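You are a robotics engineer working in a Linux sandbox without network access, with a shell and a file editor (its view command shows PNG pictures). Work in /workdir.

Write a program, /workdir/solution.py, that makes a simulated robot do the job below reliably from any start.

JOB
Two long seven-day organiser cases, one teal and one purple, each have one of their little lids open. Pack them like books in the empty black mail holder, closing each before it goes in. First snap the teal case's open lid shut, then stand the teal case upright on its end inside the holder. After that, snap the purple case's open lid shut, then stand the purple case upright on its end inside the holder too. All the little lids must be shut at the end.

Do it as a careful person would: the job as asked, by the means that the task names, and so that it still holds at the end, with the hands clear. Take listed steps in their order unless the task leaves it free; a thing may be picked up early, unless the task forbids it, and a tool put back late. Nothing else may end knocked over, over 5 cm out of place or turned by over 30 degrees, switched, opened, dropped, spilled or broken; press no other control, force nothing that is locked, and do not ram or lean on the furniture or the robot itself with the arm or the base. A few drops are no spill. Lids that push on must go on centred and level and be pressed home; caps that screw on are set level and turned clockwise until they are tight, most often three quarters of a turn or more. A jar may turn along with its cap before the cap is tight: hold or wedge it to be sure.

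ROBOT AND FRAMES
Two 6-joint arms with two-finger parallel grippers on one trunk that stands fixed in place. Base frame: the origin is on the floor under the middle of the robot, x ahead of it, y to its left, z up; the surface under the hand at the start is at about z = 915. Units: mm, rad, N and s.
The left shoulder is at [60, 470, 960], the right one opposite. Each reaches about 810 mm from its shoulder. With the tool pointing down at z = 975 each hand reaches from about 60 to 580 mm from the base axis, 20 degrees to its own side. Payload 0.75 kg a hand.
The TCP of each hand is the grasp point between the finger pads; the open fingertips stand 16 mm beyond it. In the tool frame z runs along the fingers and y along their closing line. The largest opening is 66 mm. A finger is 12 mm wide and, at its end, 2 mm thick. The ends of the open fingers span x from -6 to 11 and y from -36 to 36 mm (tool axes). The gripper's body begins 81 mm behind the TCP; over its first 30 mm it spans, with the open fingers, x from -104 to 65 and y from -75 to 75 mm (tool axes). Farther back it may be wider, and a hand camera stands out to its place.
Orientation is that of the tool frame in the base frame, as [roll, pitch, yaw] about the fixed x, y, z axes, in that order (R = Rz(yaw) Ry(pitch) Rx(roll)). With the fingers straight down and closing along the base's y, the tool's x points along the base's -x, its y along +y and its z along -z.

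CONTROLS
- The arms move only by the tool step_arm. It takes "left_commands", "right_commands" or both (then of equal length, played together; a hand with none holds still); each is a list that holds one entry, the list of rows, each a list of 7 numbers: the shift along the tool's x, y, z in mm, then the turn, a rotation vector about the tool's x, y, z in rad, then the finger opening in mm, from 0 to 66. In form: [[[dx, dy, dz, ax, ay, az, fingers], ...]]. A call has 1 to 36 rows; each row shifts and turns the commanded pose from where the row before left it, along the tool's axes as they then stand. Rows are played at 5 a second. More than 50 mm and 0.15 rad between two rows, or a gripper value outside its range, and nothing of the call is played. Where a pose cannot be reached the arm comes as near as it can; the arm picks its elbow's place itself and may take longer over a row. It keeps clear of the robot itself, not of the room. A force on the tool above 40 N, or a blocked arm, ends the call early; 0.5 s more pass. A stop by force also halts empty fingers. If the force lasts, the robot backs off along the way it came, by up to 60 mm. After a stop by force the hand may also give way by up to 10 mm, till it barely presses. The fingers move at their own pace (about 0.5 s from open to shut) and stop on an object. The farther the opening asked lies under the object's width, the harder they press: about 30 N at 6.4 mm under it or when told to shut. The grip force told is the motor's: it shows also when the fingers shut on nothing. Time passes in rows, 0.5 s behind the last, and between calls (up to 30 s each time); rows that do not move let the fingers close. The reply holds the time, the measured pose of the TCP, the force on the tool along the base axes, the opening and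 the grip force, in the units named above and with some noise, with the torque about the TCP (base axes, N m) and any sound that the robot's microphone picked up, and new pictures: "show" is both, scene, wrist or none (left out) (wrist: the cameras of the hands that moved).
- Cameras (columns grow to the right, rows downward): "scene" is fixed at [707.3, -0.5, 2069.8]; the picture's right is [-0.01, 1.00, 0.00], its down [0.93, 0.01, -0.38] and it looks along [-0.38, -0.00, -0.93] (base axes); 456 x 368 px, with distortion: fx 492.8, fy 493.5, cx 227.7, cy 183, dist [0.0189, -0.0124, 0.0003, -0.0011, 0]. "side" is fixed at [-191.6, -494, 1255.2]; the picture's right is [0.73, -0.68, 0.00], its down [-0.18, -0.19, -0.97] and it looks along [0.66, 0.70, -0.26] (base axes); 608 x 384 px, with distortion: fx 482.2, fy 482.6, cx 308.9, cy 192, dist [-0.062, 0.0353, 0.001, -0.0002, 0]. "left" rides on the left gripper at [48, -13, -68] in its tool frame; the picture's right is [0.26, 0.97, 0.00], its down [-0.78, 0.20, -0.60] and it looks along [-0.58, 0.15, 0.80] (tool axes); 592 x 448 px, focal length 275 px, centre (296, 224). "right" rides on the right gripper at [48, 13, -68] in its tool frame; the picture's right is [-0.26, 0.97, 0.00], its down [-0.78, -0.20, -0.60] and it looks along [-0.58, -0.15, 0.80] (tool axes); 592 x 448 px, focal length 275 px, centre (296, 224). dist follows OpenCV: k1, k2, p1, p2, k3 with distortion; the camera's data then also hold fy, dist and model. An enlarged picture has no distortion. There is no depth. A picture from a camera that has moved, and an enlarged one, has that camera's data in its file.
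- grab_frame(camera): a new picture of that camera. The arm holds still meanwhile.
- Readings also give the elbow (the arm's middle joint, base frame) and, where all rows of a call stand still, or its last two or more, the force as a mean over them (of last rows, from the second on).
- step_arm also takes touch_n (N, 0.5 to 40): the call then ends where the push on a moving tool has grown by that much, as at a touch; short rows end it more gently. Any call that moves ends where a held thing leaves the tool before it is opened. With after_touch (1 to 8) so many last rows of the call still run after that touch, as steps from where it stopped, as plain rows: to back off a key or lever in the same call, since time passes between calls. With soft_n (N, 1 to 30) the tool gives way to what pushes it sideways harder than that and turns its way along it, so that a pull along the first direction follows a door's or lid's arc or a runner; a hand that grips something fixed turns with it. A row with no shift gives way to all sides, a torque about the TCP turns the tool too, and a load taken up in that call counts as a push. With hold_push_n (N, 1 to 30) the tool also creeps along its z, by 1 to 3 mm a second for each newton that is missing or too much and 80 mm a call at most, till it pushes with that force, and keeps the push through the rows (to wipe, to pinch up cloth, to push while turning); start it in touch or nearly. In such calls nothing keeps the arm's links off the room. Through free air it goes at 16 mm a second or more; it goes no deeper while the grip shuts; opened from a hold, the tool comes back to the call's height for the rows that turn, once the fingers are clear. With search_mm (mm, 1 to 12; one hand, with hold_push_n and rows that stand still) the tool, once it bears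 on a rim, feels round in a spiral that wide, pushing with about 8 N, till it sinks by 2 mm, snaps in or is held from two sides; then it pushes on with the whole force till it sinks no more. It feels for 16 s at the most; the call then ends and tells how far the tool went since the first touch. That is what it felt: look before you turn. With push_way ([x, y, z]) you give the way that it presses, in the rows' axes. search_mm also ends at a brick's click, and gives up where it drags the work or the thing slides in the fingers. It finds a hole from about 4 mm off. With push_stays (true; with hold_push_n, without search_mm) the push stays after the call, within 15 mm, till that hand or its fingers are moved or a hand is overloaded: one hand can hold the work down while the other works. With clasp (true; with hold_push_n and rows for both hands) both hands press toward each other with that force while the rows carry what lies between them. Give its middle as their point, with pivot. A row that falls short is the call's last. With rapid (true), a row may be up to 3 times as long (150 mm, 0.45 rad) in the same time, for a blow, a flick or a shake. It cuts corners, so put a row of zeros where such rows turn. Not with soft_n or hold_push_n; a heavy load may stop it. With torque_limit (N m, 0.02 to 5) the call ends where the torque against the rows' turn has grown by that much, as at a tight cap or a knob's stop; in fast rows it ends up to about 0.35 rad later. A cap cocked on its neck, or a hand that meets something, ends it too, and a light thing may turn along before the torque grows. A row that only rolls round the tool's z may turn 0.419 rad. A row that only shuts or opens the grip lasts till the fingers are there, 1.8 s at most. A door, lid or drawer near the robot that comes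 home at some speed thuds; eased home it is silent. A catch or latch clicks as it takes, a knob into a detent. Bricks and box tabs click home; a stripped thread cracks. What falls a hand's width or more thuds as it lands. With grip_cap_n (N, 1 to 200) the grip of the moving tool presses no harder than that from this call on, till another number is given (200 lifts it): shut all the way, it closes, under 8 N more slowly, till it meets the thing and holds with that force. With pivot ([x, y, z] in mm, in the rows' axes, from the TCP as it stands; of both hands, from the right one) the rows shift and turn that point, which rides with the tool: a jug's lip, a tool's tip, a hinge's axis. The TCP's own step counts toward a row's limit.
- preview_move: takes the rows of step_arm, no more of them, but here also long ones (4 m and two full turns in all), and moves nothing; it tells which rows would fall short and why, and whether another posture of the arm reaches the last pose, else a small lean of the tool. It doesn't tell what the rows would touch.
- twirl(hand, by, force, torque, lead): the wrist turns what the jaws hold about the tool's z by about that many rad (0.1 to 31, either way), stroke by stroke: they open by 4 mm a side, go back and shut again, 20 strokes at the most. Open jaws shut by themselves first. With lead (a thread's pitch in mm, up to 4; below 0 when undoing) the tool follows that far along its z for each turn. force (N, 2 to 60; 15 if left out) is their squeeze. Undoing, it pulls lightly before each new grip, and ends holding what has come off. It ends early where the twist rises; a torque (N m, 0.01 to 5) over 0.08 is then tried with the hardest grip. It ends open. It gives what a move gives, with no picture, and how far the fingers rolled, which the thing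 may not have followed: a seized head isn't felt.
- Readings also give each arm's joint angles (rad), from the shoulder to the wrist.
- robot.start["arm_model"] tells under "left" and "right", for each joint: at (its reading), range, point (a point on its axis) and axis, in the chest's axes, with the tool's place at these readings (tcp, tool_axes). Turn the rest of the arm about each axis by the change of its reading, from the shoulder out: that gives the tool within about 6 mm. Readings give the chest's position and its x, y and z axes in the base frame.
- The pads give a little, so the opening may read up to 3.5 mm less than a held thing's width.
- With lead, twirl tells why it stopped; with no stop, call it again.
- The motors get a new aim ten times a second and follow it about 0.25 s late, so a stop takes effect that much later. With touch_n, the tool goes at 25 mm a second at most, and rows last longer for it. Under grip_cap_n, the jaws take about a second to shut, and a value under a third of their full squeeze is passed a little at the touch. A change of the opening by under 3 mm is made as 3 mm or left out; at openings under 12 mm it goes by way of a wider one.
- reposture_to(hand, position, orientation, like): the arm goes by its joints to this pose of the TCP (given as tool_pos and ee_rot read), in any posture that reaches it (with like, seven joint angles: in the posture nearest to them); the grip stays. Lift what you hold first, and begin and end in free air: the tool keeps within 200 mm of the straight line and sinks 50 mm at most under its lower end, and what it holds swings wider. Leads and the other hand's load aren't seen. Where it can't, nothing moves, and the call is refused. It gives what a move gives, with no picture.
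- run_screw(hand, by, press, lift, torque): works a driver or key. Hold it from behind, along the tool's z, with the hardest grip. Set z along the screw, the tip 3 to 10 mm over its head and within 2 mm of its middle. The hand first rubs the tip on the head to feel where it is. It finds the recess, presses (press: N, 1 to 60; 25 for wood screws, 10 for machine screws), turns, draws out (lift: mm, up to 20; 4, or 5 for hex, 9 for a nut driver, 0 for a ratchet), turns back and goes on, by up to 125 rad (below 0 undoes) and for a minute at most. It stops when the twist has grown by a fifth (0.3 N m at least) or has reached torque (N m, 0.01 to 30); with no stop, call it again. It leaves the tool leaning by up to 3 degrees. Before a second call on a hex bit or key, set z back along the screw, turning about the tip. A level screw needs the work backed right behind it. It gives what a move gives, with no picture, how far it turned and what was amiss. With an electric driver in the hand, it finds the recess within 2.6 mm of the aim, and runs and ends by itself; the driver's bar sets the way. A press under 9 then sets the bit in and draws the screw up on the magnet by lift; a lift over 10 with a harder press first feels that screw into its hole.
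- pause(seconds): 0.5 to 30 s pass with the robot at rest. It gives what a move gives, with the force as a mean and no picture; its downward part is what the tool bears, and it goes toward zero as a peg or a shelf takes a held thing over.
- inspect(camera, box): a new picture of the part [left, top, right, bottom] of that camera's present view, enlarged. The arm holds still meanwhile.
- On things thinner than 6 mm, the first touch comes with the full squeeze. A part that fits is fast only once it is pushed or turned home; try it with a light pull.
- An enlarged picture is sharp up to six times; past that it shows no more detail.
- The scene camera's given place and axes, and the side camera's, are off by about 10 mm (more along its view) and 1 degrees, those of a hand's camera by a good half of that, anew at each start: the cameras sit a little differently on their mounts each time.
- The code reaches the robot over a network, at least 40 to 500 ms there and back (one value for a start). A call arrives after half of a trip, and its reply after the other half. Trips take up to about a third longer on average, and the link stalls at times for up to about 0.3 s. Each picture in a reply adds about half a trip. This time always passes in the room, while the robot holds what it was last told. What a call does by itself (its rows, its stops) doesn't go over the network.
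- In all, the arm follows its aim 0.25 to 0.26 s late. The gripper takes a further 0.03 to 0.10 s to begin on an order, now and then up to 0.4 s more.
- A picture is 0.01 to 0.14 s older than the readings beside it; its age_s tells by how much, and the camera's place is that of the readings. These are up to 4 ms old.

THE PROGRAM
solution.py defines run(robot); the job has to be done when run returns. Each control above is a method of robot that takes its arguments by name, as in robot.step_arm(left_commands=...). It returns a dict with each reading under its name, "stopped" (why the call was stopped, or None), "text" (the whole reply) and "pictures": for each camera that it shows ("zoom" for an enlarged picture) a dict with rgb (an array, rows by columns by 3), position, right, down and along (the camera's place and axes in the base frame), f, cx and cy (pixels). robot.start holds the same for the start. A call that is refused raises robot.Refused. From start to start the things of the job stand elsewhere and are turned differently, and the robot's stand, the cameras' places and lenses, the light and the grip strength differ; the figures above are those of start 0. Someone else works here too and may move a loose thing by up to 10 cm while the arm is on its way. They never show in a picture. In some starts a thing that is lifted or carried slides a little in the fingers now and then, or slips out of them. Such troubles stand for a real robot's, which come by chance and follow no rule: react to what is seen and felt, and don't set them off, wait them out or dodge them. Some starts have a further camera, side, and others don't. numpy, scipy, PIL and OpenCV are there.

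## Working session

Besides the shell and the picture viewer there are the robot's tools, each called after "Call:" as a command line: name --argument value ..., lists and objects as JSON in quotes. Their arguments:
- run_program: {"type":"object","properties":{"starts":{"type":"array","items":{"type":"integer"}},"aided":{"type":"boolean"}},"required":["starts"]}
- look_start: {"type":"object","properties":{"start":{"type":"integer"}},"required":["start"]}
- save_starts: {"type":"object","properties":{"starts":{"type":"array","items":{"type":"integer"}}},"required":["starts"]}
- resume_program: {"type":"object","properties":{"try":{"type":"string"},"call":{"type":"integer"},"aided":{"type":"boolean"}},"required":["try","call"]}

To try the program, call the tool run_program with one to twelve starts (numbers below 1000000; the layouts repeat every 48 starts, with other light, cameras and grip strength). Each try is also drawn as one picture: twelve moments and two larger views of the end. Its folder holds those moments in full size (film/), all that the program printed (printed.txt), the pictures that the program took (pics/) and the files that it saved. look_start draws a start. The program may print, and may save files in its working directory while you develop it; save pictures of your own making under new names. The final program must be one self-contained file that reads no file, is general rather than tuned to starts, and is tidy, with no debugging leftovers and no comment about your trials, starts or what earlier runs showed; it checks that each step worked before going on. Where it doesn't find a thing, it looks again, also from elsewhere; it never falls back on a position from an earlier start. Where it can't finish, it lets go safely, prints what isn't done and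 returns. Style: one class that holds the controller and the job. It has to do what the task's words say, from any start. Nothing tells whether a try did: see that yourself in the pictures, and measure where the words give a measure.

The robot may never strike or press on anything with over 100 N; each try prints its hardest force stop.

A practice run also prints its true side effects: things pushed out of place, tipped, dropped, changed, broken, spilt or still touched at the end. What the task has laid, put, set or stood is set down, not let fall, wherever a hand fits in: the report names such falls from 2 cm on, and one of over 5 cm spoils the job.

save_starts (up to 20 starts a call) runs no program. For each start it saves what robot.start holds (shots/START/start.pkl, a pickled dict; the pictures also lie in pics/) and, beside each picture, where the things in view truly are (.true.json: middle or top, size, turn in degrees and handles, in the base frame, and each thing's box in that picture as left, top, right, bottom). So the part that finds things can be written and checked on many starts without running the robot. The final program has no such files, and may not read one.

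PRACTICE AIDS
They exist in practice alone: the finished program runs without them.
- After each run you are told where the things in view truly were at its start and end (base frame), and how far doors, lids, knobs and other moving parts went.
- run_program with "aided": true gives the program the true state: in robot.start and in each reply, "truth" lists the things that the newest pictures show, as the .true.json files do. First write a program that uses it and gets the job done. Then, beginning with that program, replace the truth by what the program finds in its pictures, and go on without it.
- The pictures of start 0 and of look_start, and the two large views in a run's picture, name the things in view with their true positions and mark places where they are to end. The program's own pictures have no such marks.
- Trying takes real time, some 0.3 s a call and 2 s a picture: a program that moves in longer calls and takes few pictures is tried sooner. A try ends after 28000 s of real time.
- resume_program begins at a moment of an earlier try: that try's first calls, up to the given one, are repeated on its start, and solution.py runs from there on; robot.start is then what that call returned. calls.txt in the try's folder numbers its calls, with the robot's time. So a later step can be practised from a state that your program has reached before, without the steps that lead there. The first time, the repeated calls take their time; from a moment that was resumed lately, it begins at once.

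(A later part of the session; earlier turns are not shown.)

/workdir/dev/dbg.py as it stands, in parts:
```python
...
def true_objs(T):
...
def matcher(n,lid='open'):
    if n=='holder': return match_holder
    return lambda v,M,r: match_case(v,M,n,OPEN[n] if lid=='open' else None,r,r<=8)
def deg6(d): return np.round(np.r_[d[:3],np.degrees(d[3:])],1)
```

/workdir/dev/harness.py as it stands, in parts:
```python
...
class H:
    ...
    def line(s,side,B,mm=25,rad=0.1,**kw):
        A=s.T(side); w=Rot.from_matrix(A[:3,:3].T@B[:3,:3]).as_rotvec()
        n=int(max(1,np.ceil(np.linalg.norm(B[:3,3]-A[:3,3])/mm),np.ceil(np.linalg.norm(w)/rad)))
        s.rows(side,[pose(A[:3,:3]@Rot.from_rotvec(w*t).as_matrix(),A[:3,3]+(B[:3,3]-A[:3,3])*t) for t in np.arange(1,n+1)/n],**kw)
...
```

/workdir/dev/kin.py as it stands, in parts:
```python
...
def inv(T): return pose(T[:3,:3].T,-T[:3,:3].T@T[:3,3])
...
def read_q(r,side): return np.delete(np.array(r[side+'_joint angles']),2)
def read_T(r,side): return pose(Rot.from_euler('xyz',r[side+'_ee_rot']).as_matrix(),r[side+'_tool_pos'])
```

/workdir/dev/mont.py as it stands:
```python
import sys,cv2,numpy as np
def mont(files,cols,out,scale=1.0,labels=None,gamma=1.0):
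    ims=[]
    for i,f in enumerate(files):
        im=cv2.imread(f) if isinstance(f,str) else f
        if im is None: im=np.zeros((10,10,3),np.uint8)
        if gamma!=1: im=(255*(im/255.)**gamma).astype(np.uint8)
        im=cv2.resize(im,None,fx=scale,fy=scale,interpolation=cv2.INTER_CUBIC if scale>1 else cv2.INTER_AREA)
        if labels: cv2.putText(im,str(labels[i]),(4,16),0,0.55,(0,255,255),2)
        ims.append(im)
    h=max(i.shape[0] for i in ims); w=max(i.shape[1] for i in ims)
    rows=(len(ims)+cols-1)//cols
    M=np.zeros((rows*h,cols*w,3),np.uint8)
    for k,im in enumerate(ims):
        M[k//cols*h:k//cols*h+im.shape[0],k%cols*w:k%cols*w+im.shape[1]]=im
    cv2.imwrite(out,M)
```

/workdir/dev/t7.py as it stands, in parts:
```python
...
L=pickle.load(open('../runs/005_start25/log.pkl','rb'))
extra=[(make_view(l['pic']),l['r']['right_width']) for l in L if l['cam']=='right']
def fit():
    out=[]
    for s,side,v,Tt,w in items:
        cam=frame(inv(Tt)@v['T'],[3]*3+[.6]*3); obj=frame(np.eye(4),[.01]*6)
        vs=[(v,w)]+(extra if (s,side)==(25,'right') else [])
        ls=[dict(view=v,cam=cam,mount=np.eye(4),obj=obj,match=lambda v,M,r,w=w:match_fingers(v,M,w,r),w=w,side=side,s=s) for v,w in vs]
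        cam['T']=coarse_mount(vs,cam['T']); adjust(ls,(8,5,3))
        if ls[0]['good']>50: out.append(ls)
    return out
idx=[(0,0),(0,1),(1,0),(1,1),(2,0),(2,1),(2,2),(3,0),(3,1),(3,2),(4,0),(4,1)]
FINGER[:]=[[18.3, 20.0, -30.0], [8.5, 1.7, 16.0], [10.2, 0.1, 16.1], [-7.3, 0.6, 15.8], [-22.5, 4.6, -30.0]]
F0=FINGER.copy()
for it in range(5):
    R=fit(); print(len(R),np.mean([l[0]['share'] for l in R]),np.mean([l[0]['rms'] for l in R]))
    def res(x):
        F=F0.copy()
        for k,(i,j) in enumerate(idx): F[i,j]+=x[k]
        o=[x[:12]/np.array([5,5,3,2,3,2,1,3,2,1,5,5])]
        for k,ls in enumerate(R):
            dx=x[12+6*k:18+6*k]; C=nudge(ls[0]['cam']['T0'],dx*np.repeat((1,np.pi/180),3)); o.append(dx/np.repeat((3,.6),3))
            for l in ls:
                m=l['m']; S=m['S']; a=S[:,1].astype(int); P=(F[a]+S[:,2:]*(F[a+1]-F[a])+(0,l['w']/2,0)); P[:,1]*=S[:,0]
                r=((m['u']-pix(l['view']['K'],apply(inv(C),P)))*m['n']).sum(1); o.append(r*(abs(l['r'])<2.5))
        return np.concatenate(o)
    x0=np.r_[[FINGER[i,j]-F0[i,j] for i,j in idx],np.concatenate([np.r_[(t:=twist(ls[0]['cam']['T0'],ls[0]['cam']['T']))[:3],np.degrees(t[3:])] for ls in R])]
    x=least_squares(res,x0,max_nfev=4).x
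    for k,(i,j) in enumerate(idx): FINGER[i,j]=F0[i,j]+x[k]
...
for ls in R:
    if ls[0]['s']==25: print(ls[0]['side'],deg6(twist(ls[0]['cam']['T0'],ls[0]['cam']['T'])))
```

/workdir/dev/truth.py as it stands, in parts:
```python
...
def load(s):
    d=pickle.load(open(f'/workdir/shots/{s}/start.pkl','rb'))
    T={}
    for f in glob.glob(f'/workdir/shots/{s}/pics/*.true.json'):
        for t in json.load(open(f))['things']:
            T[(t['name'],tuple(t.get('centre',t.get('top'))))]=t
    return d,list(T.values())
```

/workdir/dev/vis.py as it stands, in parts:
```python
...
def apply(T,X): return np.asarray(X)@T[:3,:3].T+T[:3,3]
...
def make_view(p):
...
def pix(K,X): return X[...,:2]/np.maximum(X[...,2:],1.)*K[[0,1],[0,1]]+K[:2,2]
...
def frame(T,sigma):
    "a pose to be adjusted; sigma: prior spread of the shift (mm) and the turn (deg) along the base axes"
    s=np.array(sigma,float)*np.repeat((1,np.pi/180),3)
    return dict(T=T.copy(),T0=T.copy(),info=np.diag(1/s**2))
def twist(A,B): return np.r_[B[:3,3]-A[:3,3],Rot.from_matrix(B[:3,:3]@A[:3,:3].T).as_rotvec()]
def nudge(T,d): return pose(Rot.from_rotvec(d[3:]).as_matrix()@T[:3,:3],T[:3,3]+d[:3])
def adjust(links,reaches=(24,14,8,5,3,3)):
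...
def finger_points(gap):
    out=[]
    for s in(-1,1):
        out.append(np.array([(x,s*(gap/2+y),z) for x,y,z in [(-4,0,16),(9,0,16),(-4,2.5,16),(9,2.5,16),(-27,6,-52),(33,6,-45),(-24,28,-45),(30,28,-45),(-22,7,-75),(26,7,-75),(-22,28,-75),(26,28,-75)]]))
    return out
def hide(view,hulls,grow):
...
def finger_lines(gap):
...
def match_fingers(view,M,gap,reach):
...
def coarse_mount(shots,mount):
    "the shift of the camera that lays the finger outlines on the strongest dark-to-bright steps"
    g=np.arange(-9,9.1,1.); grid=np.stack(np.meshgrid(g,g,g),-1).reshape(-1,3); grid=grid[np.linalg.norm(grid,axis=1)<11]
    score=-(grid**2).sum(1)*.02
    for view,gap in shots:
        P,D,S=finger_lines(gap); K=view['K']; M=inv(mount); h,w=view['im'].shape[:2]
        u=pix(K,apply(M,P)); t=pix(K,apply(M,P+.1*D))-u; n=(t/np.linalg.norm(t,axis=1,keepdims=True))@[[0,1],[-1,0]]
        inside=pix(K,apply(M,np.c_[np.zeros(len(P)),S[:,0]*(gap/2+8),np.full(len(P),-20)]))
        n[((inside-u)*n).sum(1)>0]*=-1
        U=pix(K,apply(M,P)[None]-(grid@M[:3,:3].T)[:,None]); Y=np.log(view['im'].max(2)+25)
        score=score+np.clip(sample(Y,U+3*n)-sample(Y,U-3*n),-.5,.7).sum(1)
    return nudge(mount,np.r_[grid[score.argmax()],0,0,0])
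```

Call:
run_program --starts '[20]' --aided true

```text
start 20: the program ran to its end; ended at 76 s after 69 calls; force stops 0; side effects: none; picture: runs/006_start20/film.png
truly, at the start (base frame, mm): wednesday lid middle [394.0, -92.0, 971.0], turned to 70.0 degrees (shut 0.0, open 110.0); pill organiser middle [392.0, -104.0, 928.0], turned -11.0 degrees; mail holder top [375.0, 20.0, 919.0], turned 0.0 degrees; spare friday lid middle [340.0, -222.0, 971.0], turned to 70.0 degrees (shut 0.0, open 110.0); pill organiser middle [409.0, -220.0, 928.0], turned 171.0 degrees; spare saturday lid middle [309.0, -196.0, 943.0], turned to -0.0 degrees (shut 0.0, open 110.0); spare thursday lid middle [377.0, -207.0, 943.0], turned to -0.0 degrees (shut 0.0, open 110.0); sun lotion tube middle [405.0, -365.0, 965.0], turned -155.0 degrees; spare wednesday lid middle [410.0, -212.0, 943.0], turned to -0.0 degrees (shut 0.0, open 110.0); hand cream tube middle [470.0, -345.0, 982.0], turned -165.0 degrees; spare tuesday lid middle [444.0, -217.0, 943.0], turned to -0.0 degrees (shut 0.0, open 110.0); spare monday lid middle [477.0, -223.0, 943.0], turned to -0.0 degrees (shut 0.0, open 110.0); tuesday lid middle [357.0, -106.0, 943.0], turned to -0.0 degrees (shut 0.0, open 110.0); monday lid middle [324.0, -99.0, 943.0], turned to -0.0 degrees (shut 0.0, open 110.0); sunday lid middle [290.0, -93.0, 943.0], turned to -0.0 degrees (shut 0.0, open 110.0); craft glue bottle middle [455.0, -450.0, 990.0], turned 180.0 degrees
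truly, at the end (base frame, mm): wednesday lid middle [394.0, -114.0, 946.0], turned to 4.6 degrees (shut 0.0, open 110.0); pill organiser middle [395.0, -106.0, 928.0], turned -11.0 degrees; mail holder top [375.0, 20.0, 919.0], turned 0.0 degrees; spare friday lid middle [340.0, -222.0, 971.0], turned to 70.0 degrees (shut 0.0, open 110.0); pill organiser middle [409.0, -220.0, 928.0], turned 171.0 degrees; saturday lid middle [494.0, -133.0, 943.0], turned to -0.0 degrees (shut 0.0, open 110.0); friday lid middle [461.0, -126.0, 943.0], turned to -0.0 degrees (shut 0.0, open 110.0); thursday lid middle [427.0, -120.0, 943.0], turned to -0.0 degrees (shut 0.0, open 110.0); spare monday lid middle [477.0, -223.0, 943.0], turned to -0.0 degrees (shut 0.0, open 110.0); spare sunday lid middle [511.0, -228.0, 943.0], turned to -0.0 degrees (shut 0.0, open 110.0); spare tuesday lid middle [444.0, -217.0, 943.0], turned to -0.0 degrees (shut 0.0, open 110.0); spare wednesday lid middle [410.0, -212.0, 943.0], turned to -0.0 degrees (shut 0.0, open 110.0); tuesday lid middle [361.0, -107.0, 943.0], turned to -0.0 degrees (shut 0.0, open 110.0); spare thursday lid middle [377.0, -207.0, 943.0], turned to -0.0 degrees (shut 0.0, open 110.0); monday lid middle [327.0, -101.0, 943.0], turned to -0.0 degrees (shut 0.0, open 110.0); spare saturday lid middle [309.0, -196.0, 943.0], turned to -0.0 degrees (shut 0.0, open 110.0)
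truly, parts that move: wednesday lid turns from 0 (shut) to 110 (open) degrees: 70 at the start, 3 to 70 on the way, 4.6 at the end; spare friday lid turns from 0 (shut) to 110 (open) degrees: 70 at the start, 70 to 70 on the way, 70 at the end; spare saturday lid turns from 0 (shut) to 110 (open) degrees: -0 at the start, -0 to -0 on the way, -0 at the end; spare thursday lid turns from 0 (shut) to 110 (open) degrees: -0 at the start, -0 to -0 on the way, -0 at the end; spare wednesday lid turns from 0 (shut) to 110 (open) degrees: -0 at the start, -0 to -0 on the way, -0 at the end; spare tuesday lid turns from 0 (shut) to 110 (open) degrees: -0 at the start, -0 to -0 on the way, -0 at the end; spare monday lid turns from 0 (shut) to 110 (open) degrees: -0 at the start, -0 to -0 on the way, -0 at the end; tuesday lid turns from 0 (shut) to 110 (open) degrees: -0 at the start, -0 to -0 on the way, -0 at the end
ll organiser', 'centre': [391.0, -108.0, 975.0], 'size': [238.0, 44.0, 26.0], 'yaw': -11.0, 'tilt': 1, 'foot_top_z': [960.0, 989.0]}, {'name': 'pill organiser', 'centre': [409.0, -220.0, 928.0], 'size': [238.0, 44.0, 26.0], 'yaw': 171.0, 'tilt': 0, 'foot_top_z': [915.0, 941.0]}]
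 look [-6.  -0.2  4.2 -3.1 -1.5  0. ] [(94, 0.82), (21, 0.36), (0, 0.0)]
at grasp in case [106.   -3.9   5. ] F [25.2, 17.4, 13.2] w 65.3 0.0 [] [('wednesday', 4.6), ('spare fri', 70.0)]
gripped in case [105.6  -6.2   4.7] F [21.7, 12.7, 13.5] w 48.9 21.9 [] [('wednesday', 4.6), ('spare fri', 70.0)]
lifted in case [100.5  -4.9  63.7] F [-27.4, -19.9, -11.6] w 48.6 21.0 [] [('wednesday', 4.6), ('spare fri', 70.0)]
[{'name': 'pill organiser', 'centre': [392.0, -108.0, 986.0], 'size': [238.0, 44.0, 26.0], 'yaw': -11.0, 'tilt': 1, 'foot_top_z': [971.0, 1000.0]}, {'name': 'pill organiser', 'centre': [409.0, -220.0, 928.0], 'size': [238.0, 44.0, 26.0], 'yaw': 171.0, 'tilt': 0, 'foot_top_z': [915.0, 941.0]}]
[{'name': 'pill organiser', 'centre': [393.0, -108.0, 986.0], 'size': [238.0, 44.0, 26.0], 'yaw': -11.0, 'tilt': 1, 'foot_top_z': [970.0, 1001.0]}, {'name': 'pill organiser', 'centre': [409.0, -220.0, 928.0], 'size': [238.0, 44.0, 26.0], 'yaw': 171.0, 'tilt': 0, 'foot_top_z': [915.0, 941.0]}]
cap12 in case [101.7  -4.6  64. ] F [-12.1, -8.3, -2.6] w 47.5 11.0 [] [('wednesday', 4.6), ('spare fri', 70.0)]
[{'name': 'pill organiser', 'centre': [396.0, -116.0, 961.0], 'size': [238.0, 44.0, 26.0], 'yaw': -7.0, 'tilt': 16, 'foot_top_z': [915.0, 1006.0]}, {'name': 'pill organiser', 'centre': [409.0, -220.0, 928.0], 'size': [238.0, 44.0, 26.0], 'yaw': 171.0, 'tilt': 0, 'foot_top_z': [915.0, 941.0]}]
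cap6 in case [101.8  -4.6  63.8] F [-11.3, -8.2, -3.5] w 47.8 7.4 [] [('wednesday', 4.6), ('spare fri', 70.0)]
[{'name': 'pill organiser', 'centre': [396.0, -116.0, 960.0], 'size': [238.0, 44.0, 26.0], 'yaw': -7.0, 'tilt': 16, 'foot_top_z': [915.0, 1006.0]}, {'name': 'pill organiser', 'centre': [409.0, -220.0, 928.0], 'size': [238.0, 44.0, 26.0], 'yaw': 171.0, 'tilt': 0, 'foot_top_z': [915.0, 941.0]}]
cap3 in case [101.8  -4.8  64. ] F [-1.5, -1.2, 2.3] w 48.1 2.5 [] [('wednesday', 4.6), ('spare fri', 70.0)]
[{'name': 'pill organiser', 'centre': [396.0, -116.0, 961.0], 'size': [238.0, 44.0, 26.0], 'yaw': -7.0, 'tilt': 16, 'foot_top_z': [915.0, 1006.0]}, {'name': 'pill organiser', 'centre': [409.0, -220.0, 928.0], 'size': [238.0, 44.0, 26.0], 'yaw': 171.0, 'tilt': 0, 'foot_top_z': [915.0, 941.0]}]
```

```bash
cd /workdir; cut -c1-190 runs/006_start20/printed.txt | head -29 | sed "s/, ('spare fri', 70.0)//"; python3 -c "
import sys,glob,pickle; sys.path.insert(0,'dev')
from mont import *
L=pickle.load(open('runs/006_start20/log.pkl','rb'))
Z=[l for l in L if l['tag'] in('pressed','lifted','cap12')]
mont([l['pic']['rgb'][...,::-1].copy() for l in Z],3,'dev/m1.png',.9,[l['tag'] for l in Z],gamma=0.7)
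"
```

```text
mount [-1.1  2.1 -0.7  0.   0.2 -0.2] [np.float64(0.88), np.float64(0.65), np.float64(0.82)]
 look [ 1.5 -2.2  4.  -2.7 -0.7 -0.3] [(130, 0.93), (136, 0.92), (28, 0.93)]
 look [ 0.6 -1.1  4.9 -2.5 -0.7 -0.4] [(117, 0.8), (52, 0.9), (10, 0.23)]
 look [ 0.5 -1.1  3.9 -2.6 -0.8  0.2] [(62, 0.71), (35, 0.95), (3, 0.09)]
behind in case [ 1.8 43.6 57.5] F [13.8, 16.2, 0.3] w 0.0 17.3 [] [('wednesday', 70.0)]
arc in case [ 2.7 15.9 63.3] F [18.7, 20.7, 5.1] w 0.0 17.6 [] [('wednesday', 57.9)]
arc in case [ 3.3  0.4 56.4] F [18.1, 19.6, 4.1] w 0.0 17.2 [] [('wednesday', 37.2)]
arc in case [ 3.2 -8.  48.1] F [16.7, 18.3, 4.0] w 0.0 17.1 [] [('wednesday', 23.5)]
arc in case [  2.6 -13.4  38.8] F [16.8, 17.2, 3.2] w 0.0 17.4 [] [('wednesday', 6.8)]
arc in case [  2.9 -13.6  37.1] F [5.6, 6.1, 0.1] w 0.0 16.9 [] [('wednesday', 4.4)]
press in case [  3.  -13.6  37.1] F [11.1, 11.1, 5.1] w 0.0 17.2 [] [('wednesday', 4.4)]
press in case [  3.4 -13.3  36.9] F [11.2, 12.1, 7.6] w 0.0 17.5 [] [('wednesday', 4.2)]
press in case [  3.6 -12.4  36.7] F [12.3, 12.9, 11.2] w 0.0 17.0 [] [('wednesday', 3.7)]
press in case [  3.6 -12.5  36.6] F [12.3, 11.6, 11.6] w 0.0 17.7 [] [('wednesday', 3.6)]
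press in case [  3.7 -12.5  36.5] F [10.9, 10.9, 13.2] w 0.0 18.0 [] [('wednesday', 3.4)]
press in case [  3.7 -12.5  36.3] F [10.4, 10.5, 15.4] w 0.0 17.6 [] [('wednesday', 3.2)]
press in case [  3.9 -12.4  36.2] F [9.7, 9.4, 17.1] w 0.0 17.2 [] [('wednesday', 3.0)]
 look [ 0.9 -1.4  3.5 -3.  -0.5  0.4] [(59, 0.77), (57, 0.72), (39, 1.0)]
 look [-0.7 -1.4  3.5 -3.3 -0.8  0.3] [(118, 0.74), (56, 0.75), (20, 1.0)]
at grasp in case [63.5 -4.6  3.9] F [3.7, 1.2, 7.6] w 65.9 0.3 [] [('wednesday', 4.6)]
gripped in case [63.6 -5.3  3.6] F [7.2, 5.6, 11.9] w 48.6 22.2 [] [('wednesday', 4.6)]
lifted in case [60.2 -6.2 48.5] F [-14.2, -12.5, -9.2] w 48.6 22.1 [] [('wednesday', 4.6)]
[{'name': 'pill organiser', 'centre': [390.0, -108.0, 974.0], 'size': [238.0, 44.0, 26.0], 'yaw': -11.0, 'tilt': 1, 'foot_top_z': [959.0, 988.0]}, {'name': 'pill organiser', 'centre': [409.0
[{'name': 'pill organiser', 'centre': [391.0, -108.0, 975.0], 'size': [238.0, 44.0, 26.0], 'yaw': -11.0, 'tilt': 1, 'foot_top_z': [960.0, 989.0]}, {'name': 'pill organiser', 'centre': [409.0
 look [-6.  -0.2  4.2 -3.1 -1.5  0. ] [(94, 0.82), (21, 0.36), (0, 0.0)]
at grasp in case [106.   -3.9   5. ] F [25.2, 17.4, 13.2] w 65.3 0.0 [] [('wednesday', 4.6)]
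gripped in case [105.6  -6.2   4.7] F [21.7, 12.7, 13.5] w 48.9 21.9 [] [('wednesday', 4.6)]
lifted in case [100.5  -4.9  63.7] F [-27.4, -19.9, -11.6] w 48.6 21.0 [] [('wednesday', 4.6)]
[{'name': 'pill organiser', 'centre': [392.0, -108.0, 986.0], 'size': [238.0, 44.0, 26.0], 'yaw': -11.0, 'tilt': 1, 'foot_top_z': [971.0, 1000.0]}, {'name': 'pill organiser', 'centre': [409.
```

View /workdir/dev/m1.png

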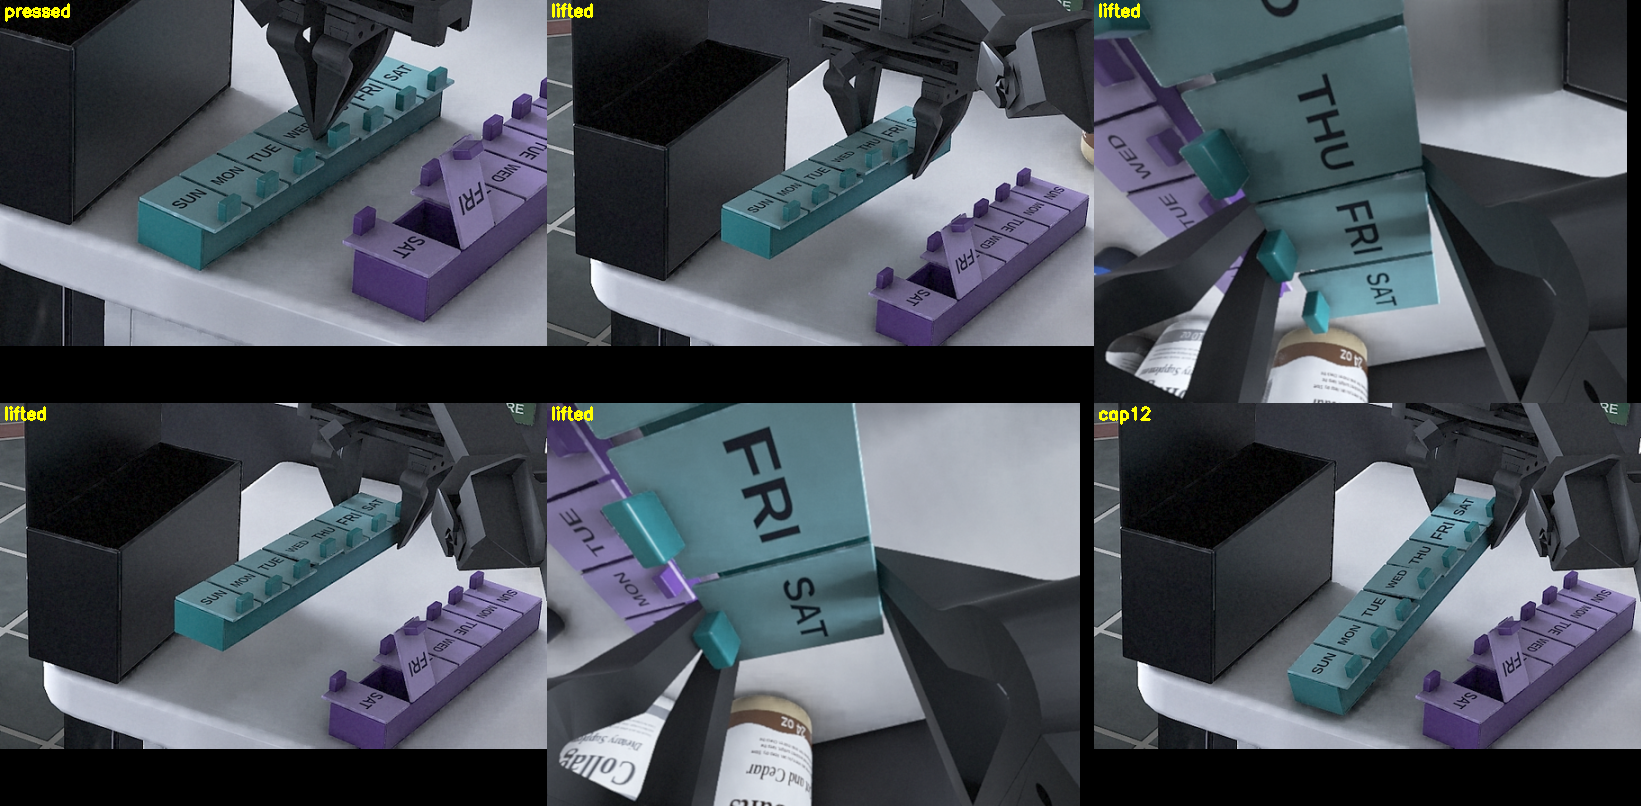

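```bash
cd /workdir/dev; cat > t10.py <<'E'
from dbg import *; import truth
L=pickle.load(open('../runs/006_start20/log.pkl','rb')); d,T=truth.load(20); O=true_objs(T)
l=[l for l in L if l['tag']=='pressed'][0]; v=make_view(l['pic']); cam=frame(v['T'],[8]*3+[.7]*3)
ls=[dict(view=v,cam=cam,mount=np.eye(4),obj=frame(O[n],[.5,.5,.1,.05,.05,.3]),match=matcher(n,'open' if n=='purple' else None)) for n in O]; adjust(ls,(40,25,14,8,5,3,3))
print([l['share'] for l in ls]); M=inv(cam['T'])@O['teal']
im=cv2.resize(v['rgb'][...,::-1],None,fx=6,fy=6,interpolation=cv2.INTER_CUBIC)
for z in (28,31,34,37):
    u=pix(v['K'],apply(M,[(3.9,-12.4,z),(3.9-6,-12.4,z),(3.9+6,-12.4,z)]))*6+2.5
    cv2.line(im,tuple(u[1].astype(int).tolist()),tuple(u[2].astype(int).tolist()),(0,255,255),1); cv2.putText(im,str(z),tuple(u[2].astype(int).tolist()),0,.5,(0,255,255))
c=u[0].astype(int); ims=[im[c[1]-200:c[1]+200,c[0]-250:c[0]+250]]
for l in [l for l in L if l['tag']=='calib']:
    v=make_view(l['pic']); m=inv(read_T(l['r'],'right'))@v['T']; m=nudge(m,np.r_[-1.1,2.1,-.7,np.radians([0,.2,-.2])])
    P,_,_=finger_lines(l['r']['right_width']); im=cv2.resize(v['rgb'][...,::-1],None,fx=3,fy=3,interpolation=cv2.INTER_CUBIC)
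    for u in pix(v['K'],apply(inv(m),P))*3+1: cv2.circle(im,tuple(u.astype(int).tolist()),1,(0,255,0),-1)
    ims.append(im[330:730,500:1380])
cv2.imwrite('m1.png',np.vstack([np.hstack([ims[0],ims[1]]),np.hstack([ims[3][:,200:700],ims[2]])]))
E
python3 t10.py
```

```text
[np.float64(0.8061538461538461), np.float64(0.9861751152073732), np.float64(0.9917355371900827)]
```

View /workdir/dev/m1.png

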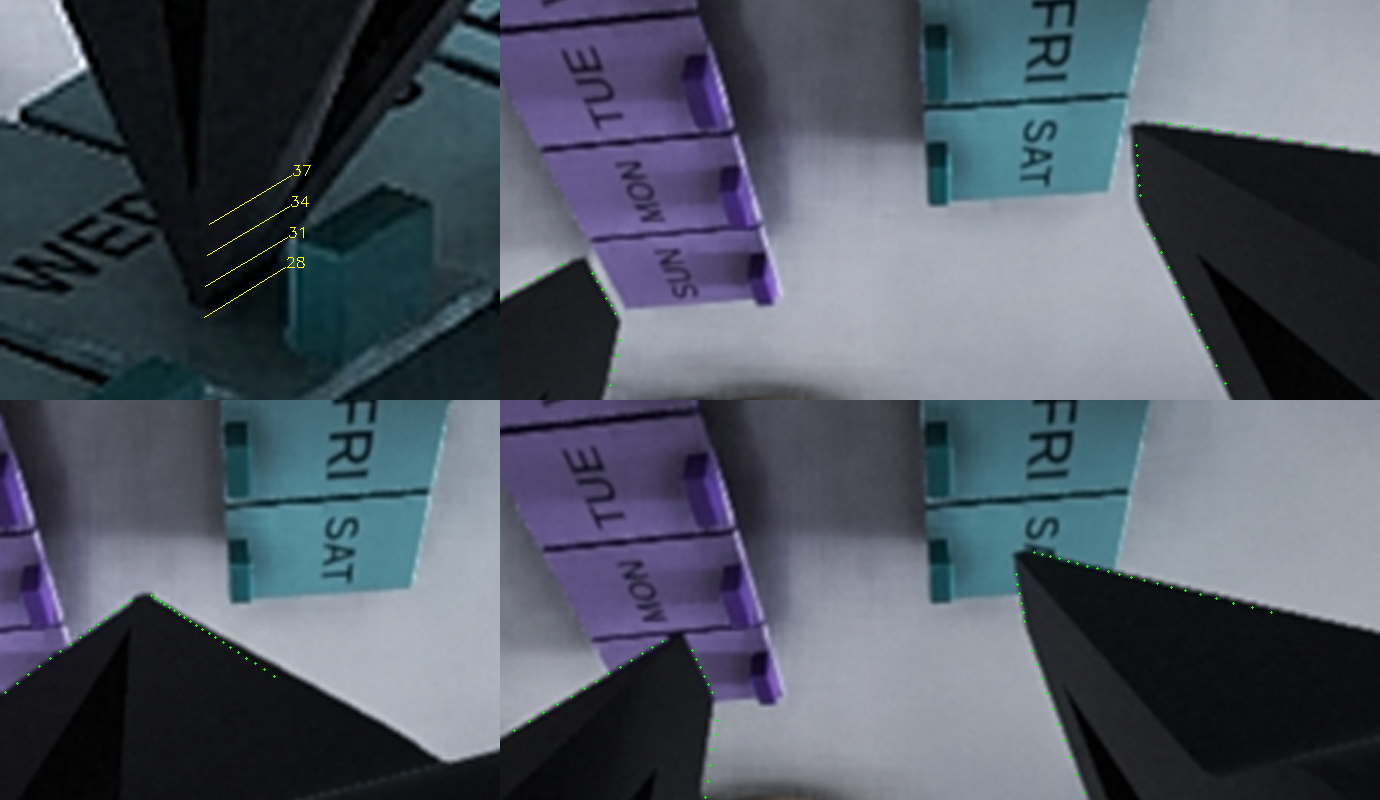

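```bash
cd /workdir/dev; python3 - <<'E'
s=open('t7.py').read()
s=s.replace("def fit():","extra2=[(make_view(l['pic']),l['r']['right_width']) for l in pickle.load(open('../runs/006_start20/log.pkl','rb')) if l['tag']=='calib']\ndef fit():")
s=s.replace("vs=[(v,w)]+(extra if (s,side)==(25,'right') else [])","vs=extra[3:9]+extra[:1] if (s,side)==(25,'right') else extra2 if (s,side)==(20,'right') else [(v,w)]")
s=s.replace("if ls[0]['good']>50:","if ls[0]['good']>55 or len(ls)>1:")
s=s.replace("idx=[(0,0),(0,1),(1,0),(1,1),(2,0),(2,1),(2,2),(3,0),(3,1),(3,2),(4,0),(4,1)]","idx=[(0,0),(0,1),(1,0),(1,1),(2,0),(2,1),(2,2),(3,0),(3,1),(3,2),(4,0),(4,1)]")
s=s.replace("FINGER[:]=[[18.3, 20.0, -30.0], [8.5, 1.7, 16.0], [10.2, 0.1, 16.1], [-7.3, 0.6, 15.8], [-22.5, 4.6, -30.0]]","FINGER[:]=[(18.1,19,-30),(6,2,22),(6,0.5,22),(-6,0.5,22),(-19,4,-30)]").replace("[5,5,3,2,3,2,1,3,2,1,5,5]","[9]*12").replace("range(5)","range(4)").replace("max_nfev=4","max_nfev=8")
s=s.replace("if ls[0]['s']==25:","if len(ls)>1:").replace("print(ls[0]['side'],","print([(round(l['share'],2),round(l['rms'],2)) for l in ls],")
s=s.replace("o.append(r*(abs(l['r'])<2.5))","o.append(r*(abs(l['r'])<2.5)*(3 if len(ls)>1 else 1))")
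open('t7.py','w').write(s)
E
time python3 t7.py | sed 's/np.float64//g'
```

```text
37 0.7546709753231493 0.5097077488324155
[[18.0, 20.7, -30.0], [7.0, -0.2, 22.0], [5.4, -0.2, 19.2], [-2.6, -0.2, 19.2], [-18.5, 3.8, -30.0]]
[-0.   0.1 -0.1 -0.1  0.   0. ] [3.3 3.  4.6 0.4 0.3 0.4]
45 0.8308276264798005 0.2663808817868043
[[18.1, 20.6, -30.0], [7.2, -1.3, 22.0], [5.7, -0.2, 18.0], [-2.0, -0.3, 17.7], [-18.0, 3.9, -30.0]]
[-0.   0.3 -0.  -0.1  0.  -0. ] [3.8 3.2 4.9 0.3 0.3 0.3]
40 0.8357880434782607 0.2558606239981328
[[18.2, 20.8, -30.0], [7.5, -1.5, 22.0], [11.0, -0.0, 18.4], [-1.7, -0.3, 17.9], [-17.8, 3.9, -30.0]]
[-0.   0.1  0.  -0.1  0.  -0.1] [3.8 3.2 4.9 0.3 0.3 0.4]
40 0.8370652173913044 0.27000818019971967
[[18.2, 20.7, -30.0], [7.4, -1.5, 22.0], [15.1, 0.1, 18.4], [-1.7, -0.3, 17.8], [-17.8, 3.9, -30.0]]
[-0.  -0.1  0.  -0.1  0.  -0.1] [3.8 3.2 5.  0.3 0.3 0.5]Traceback (most recent call last):
  File "/workdir/dev/t7.py", line 38, in <module>
    R=fit(); mont([draw(ls[:1],1) for ls in R[:5]]+[draw(ls[5:6],1) for ls in R if len(ls)>1],3,'m1.png',.9)
                                                    ~~~~^^^^^^^^^^^
  File "/workdir/dev/dbg.py", line 7, in draw
    v=links[0]['view']; im=(255*(v['rgb'][...,::-1]/255.)**.7).astype(np.uint8)
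      ~~~~~^^^
IndexError: list index out of range

real	0m58.107s
user	1m5.823s
sys	0m1.369s
```

```bash
cd /workdir/dev; sed -i 's/^FINGER=.*/FINGER=np.array([(18.2,20.7,-30),(8.3,0.2,18),(8.3,-.2,18),(-1.7,-.3,17.8),(-17.8,3.9,-30)],float)/; s/g=np.arange(-9,9.1,1.)/g=np.arange(-13,13.1,1.)/; s/axis=1)<11\]/axis=1)<14.5]/' vis.py; cat > t11.py <<'E'
from dbg import *; import truth
for run,s in (('006_start20',20),('005_start25',25)):
    L=pickle.load(open(f'../runs/{run}/log.pkl','rb')); d,T=truth.load(s); O=true_objs(T)
    C=[l for l in L if l['tag']=='calib'] or [l for l in L if l['cam']=='right' and l['tag'] in('down','0,90,0','0,70,0')]
    shots=[(make_view(l['pic']),l['r']['right_width']) for l in C]
    m0=inv(read_T(C[-1]['r'],'right'))@shots[-1][0]['T']; cam=frame(m0,[4,4,5]+[.4]*3); cam['T']=coarse_mount(shots,m0); obj=frame(np.eye(4),[.01]*6)
    ls=[dict(view=v,cam=cam,mount=np.eye(4),obj=obj,match=lambda v,M,r,w=w:match_fingers(v,M,w,r)) for v,w in shots]
    adjust(ls,(8,5,3,3)); mount=cam['T']; print('mount',deg6(twist(m0,mount)),deg6(np.sqrt(np.diag(cam['cov']))),[(round(float(l['share']),2),round(float(l['rms']),2)) for l in ls])
    for l in L:
        if l['cam']!='right' or l['tag'] in('calib','lifted','closed'): continue
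        v=make_view(l['pic']); Tt=read_T(l['r'],'right'); hide(v,[apply(inv(mount),X) for X in finger_points(l['r']['right_width'])],8); cam=frame(Tt,[8]*3+[4]*3)
        ls=[dict(view=v,cam=cam,mount=mount,obj=frame(O[n],[.5,.5,.1,.05,.05,.3]),match=matcher(n)) for n in O]; adjust(ls,(30,20,14,8,8,5,3,3))
        print(np.round(read_q(l['r'],'right'),2),deg6(twist(Tt,cam['T'])),deg6(np.sqrt(np.diag(cam['cov']))))
E
python3 t11.py
```

```text
mount [ 0.1  2.7 -1.2  0.   0.1 -0.1] [0.3 0.4 0.3 0.2 0.2 0.2] [(0.88, 0.21), (0.87, 0.5), (1.0, 0.41)]
[ 0.84  0.26  1.25 -0.2   1.44  0.85] [ 2.6 -2.8  3.9 -2.7 -0.7 -0.2] [0.7 0.7 0.5 0.2 0.3 0.2]
[0.86 0.71 0.59 0.05 1.82 1.06] [ 1.6 -1.9  4.4 -2.5 -0.6 -0.2] [1.  0.5 0.6 0.2 0.4 0.3]
[0.86 0.66 0.84 0.04 1.63 1.05] [ 1.6 -1.9  3.5 -2.5 -0.6  0.3] [0.9 0.5 0.8 0.3 0.6 0.3]
[0.8  0.43 1.16 0.04 1.54 0.99] [ 2.  -2.1  3.  -3.  -0.4  0.5] [0.7 0.5 0.4 0.2 0.5 0.2]
[0.71 0.62 0.92 0.05 1.56 0.92] [ 0.9 -2.   2.7 -3.3 -0.2  0.3] [0.4 0.5 0.3 0.3 0.2 0.2]
[0.65 0.78 0.64 0.05 1.7  0.86] [-4.9 -0.9  3.7 -3.1 -1.4  0.2] [0.7 0.8 0.4 0.4 0.6 0.4]
mount [-10.1   0.2   9.5  -0.8  -0.1   0. ] [0.2 0.2 0.3 0.2 0.2 0.1] [(0.91, 0.49), (1.0, 0.26), (1.0, 0.17), (1.0, 0.18), (0.82, 0.27), (1.0, 0.23)]
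[ 0.51 -0.04  1.4   0.    1.8   0.51] [-0.3  0.2  3.  -1.9  0.3 -2.8] [2.2 2.4 2.7 0.7 0.6 0.3]
[ 0.75  0.11  1.54 -0.24  0.73  0.35] [ 2.  -1.3  3.2  0.3  1.9 -1.6] [1.  1.4 0.8 0.3 0.3 0.3]
[0.76 0.42 0.92 0.   1.8  0.76] [ 0.3 -1.1  1.8 -1.5 -0.2 -2.4] [2.  1.6 0.7 0.5 0.8 0.3]
[0.75 0.42 0.92 0.   1.81 1.46] [ 0.7 -0.6  2.5 -1.5  0.1 -2.5] [1.6 1.8 0.7 0.7 0.6 0.2]
[0.75 0.42 0.93 0.   1.8  0.05] [-1.8 -4.   1.4 -0.6 -1.  -2.3] [1.6 1.4 0.7 0.5 0.6 0.3]
[0.78 0.08 1.51 0.   1.56 0.78] [ 0.8 -1.8  2.7 -1.1 -0.2 -2. ] [2.4 3.5 1.8 1.7 1.1 0.9]
[0.67 0.46 0.98 0.   1.7  0.66] [ 0.3 -0.6  1.9 -1.7 -0.  -2.5] [1.4 0.8 0.5 0.3 0.7 0.2]
[ 0.84  0.15  1.42 -0.27  1.34  0.87] [ 0.2 -1.7  1.9 -0.3 -0.4 -2.5] [1.1 1.1 1.  0.3 0.6 0.2]
[ 0.92  0.07  1.64 -0.64  1.05  1.13] [-0.6 -0.7  3.2  0.2 -0.4 -2.3] [0.8 0.8 0.8 0.3 0.3 0.2]
[ 0.69  0.02  1.62  0.    0.96 -0.01] [-0.4 -0.4  0.5 -0.8  0.7 -2.2] [0.9 0.8 0.7 0.2 0.4 0.2]
[ 0.89  0.46  0.97 -0.35  1.66  1.37] [ 0.7 -0.9  2.4 -0.6 -0.4 -2.7] [0.8 0.9 0.5 0.4 0.3 0.2]
[0.75 0.43 0.91 0.   1.82 0.75] [ 0.2 -1.4  1.7 -1.6 -0.2 -2.4] [1.9 1.5 0.7 0.5 0.8 0.3]
```

```bash
cd /workdir; ls; ls dev runs; wc -l dev/*.py
```

```text
dev
pics
runs
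shots
solution.py
start0
dev:
cams.pkl
dbg.py
exp1.py
exp2.py
harness.py
harness2.py
kin.py
m1.png
m2.png
m3.png
mk.sh
mont.py
rect.py
summ.py
summ2.py
t10.py
t11.py
t2.py
t3.py
t4.py
t5.py
t6.py
t7.py
t8.py
t9.py
t_kin.py
truth.py
vis.py

runs:
004_start0
005_start25
006_start20
   31 dev/dbg.py
   20 dev/exp1.py
   26 dev/exp2.py
   44 dev/harness.py
   38 dev/harness2.py
   37 dev/kin.py
   16 dev/mont.py
   33 dev/rect.py
   15 dev/summ.py
   16 dev/summ2.py
   16 dev/t10.py
   13 dev/t11.py
   11 dev/t2.py
    8 dev/t3.py
   15 dev/t4.py
   35 dev/t5.py
    6 dev/t6.py
   40 dev/t7.py
   20 dev/t8.py
   15 dev/t9.py
    6 dev/t_kin.py
   11 dev/truth.py
  217 dev/vis.py
  689 total
```

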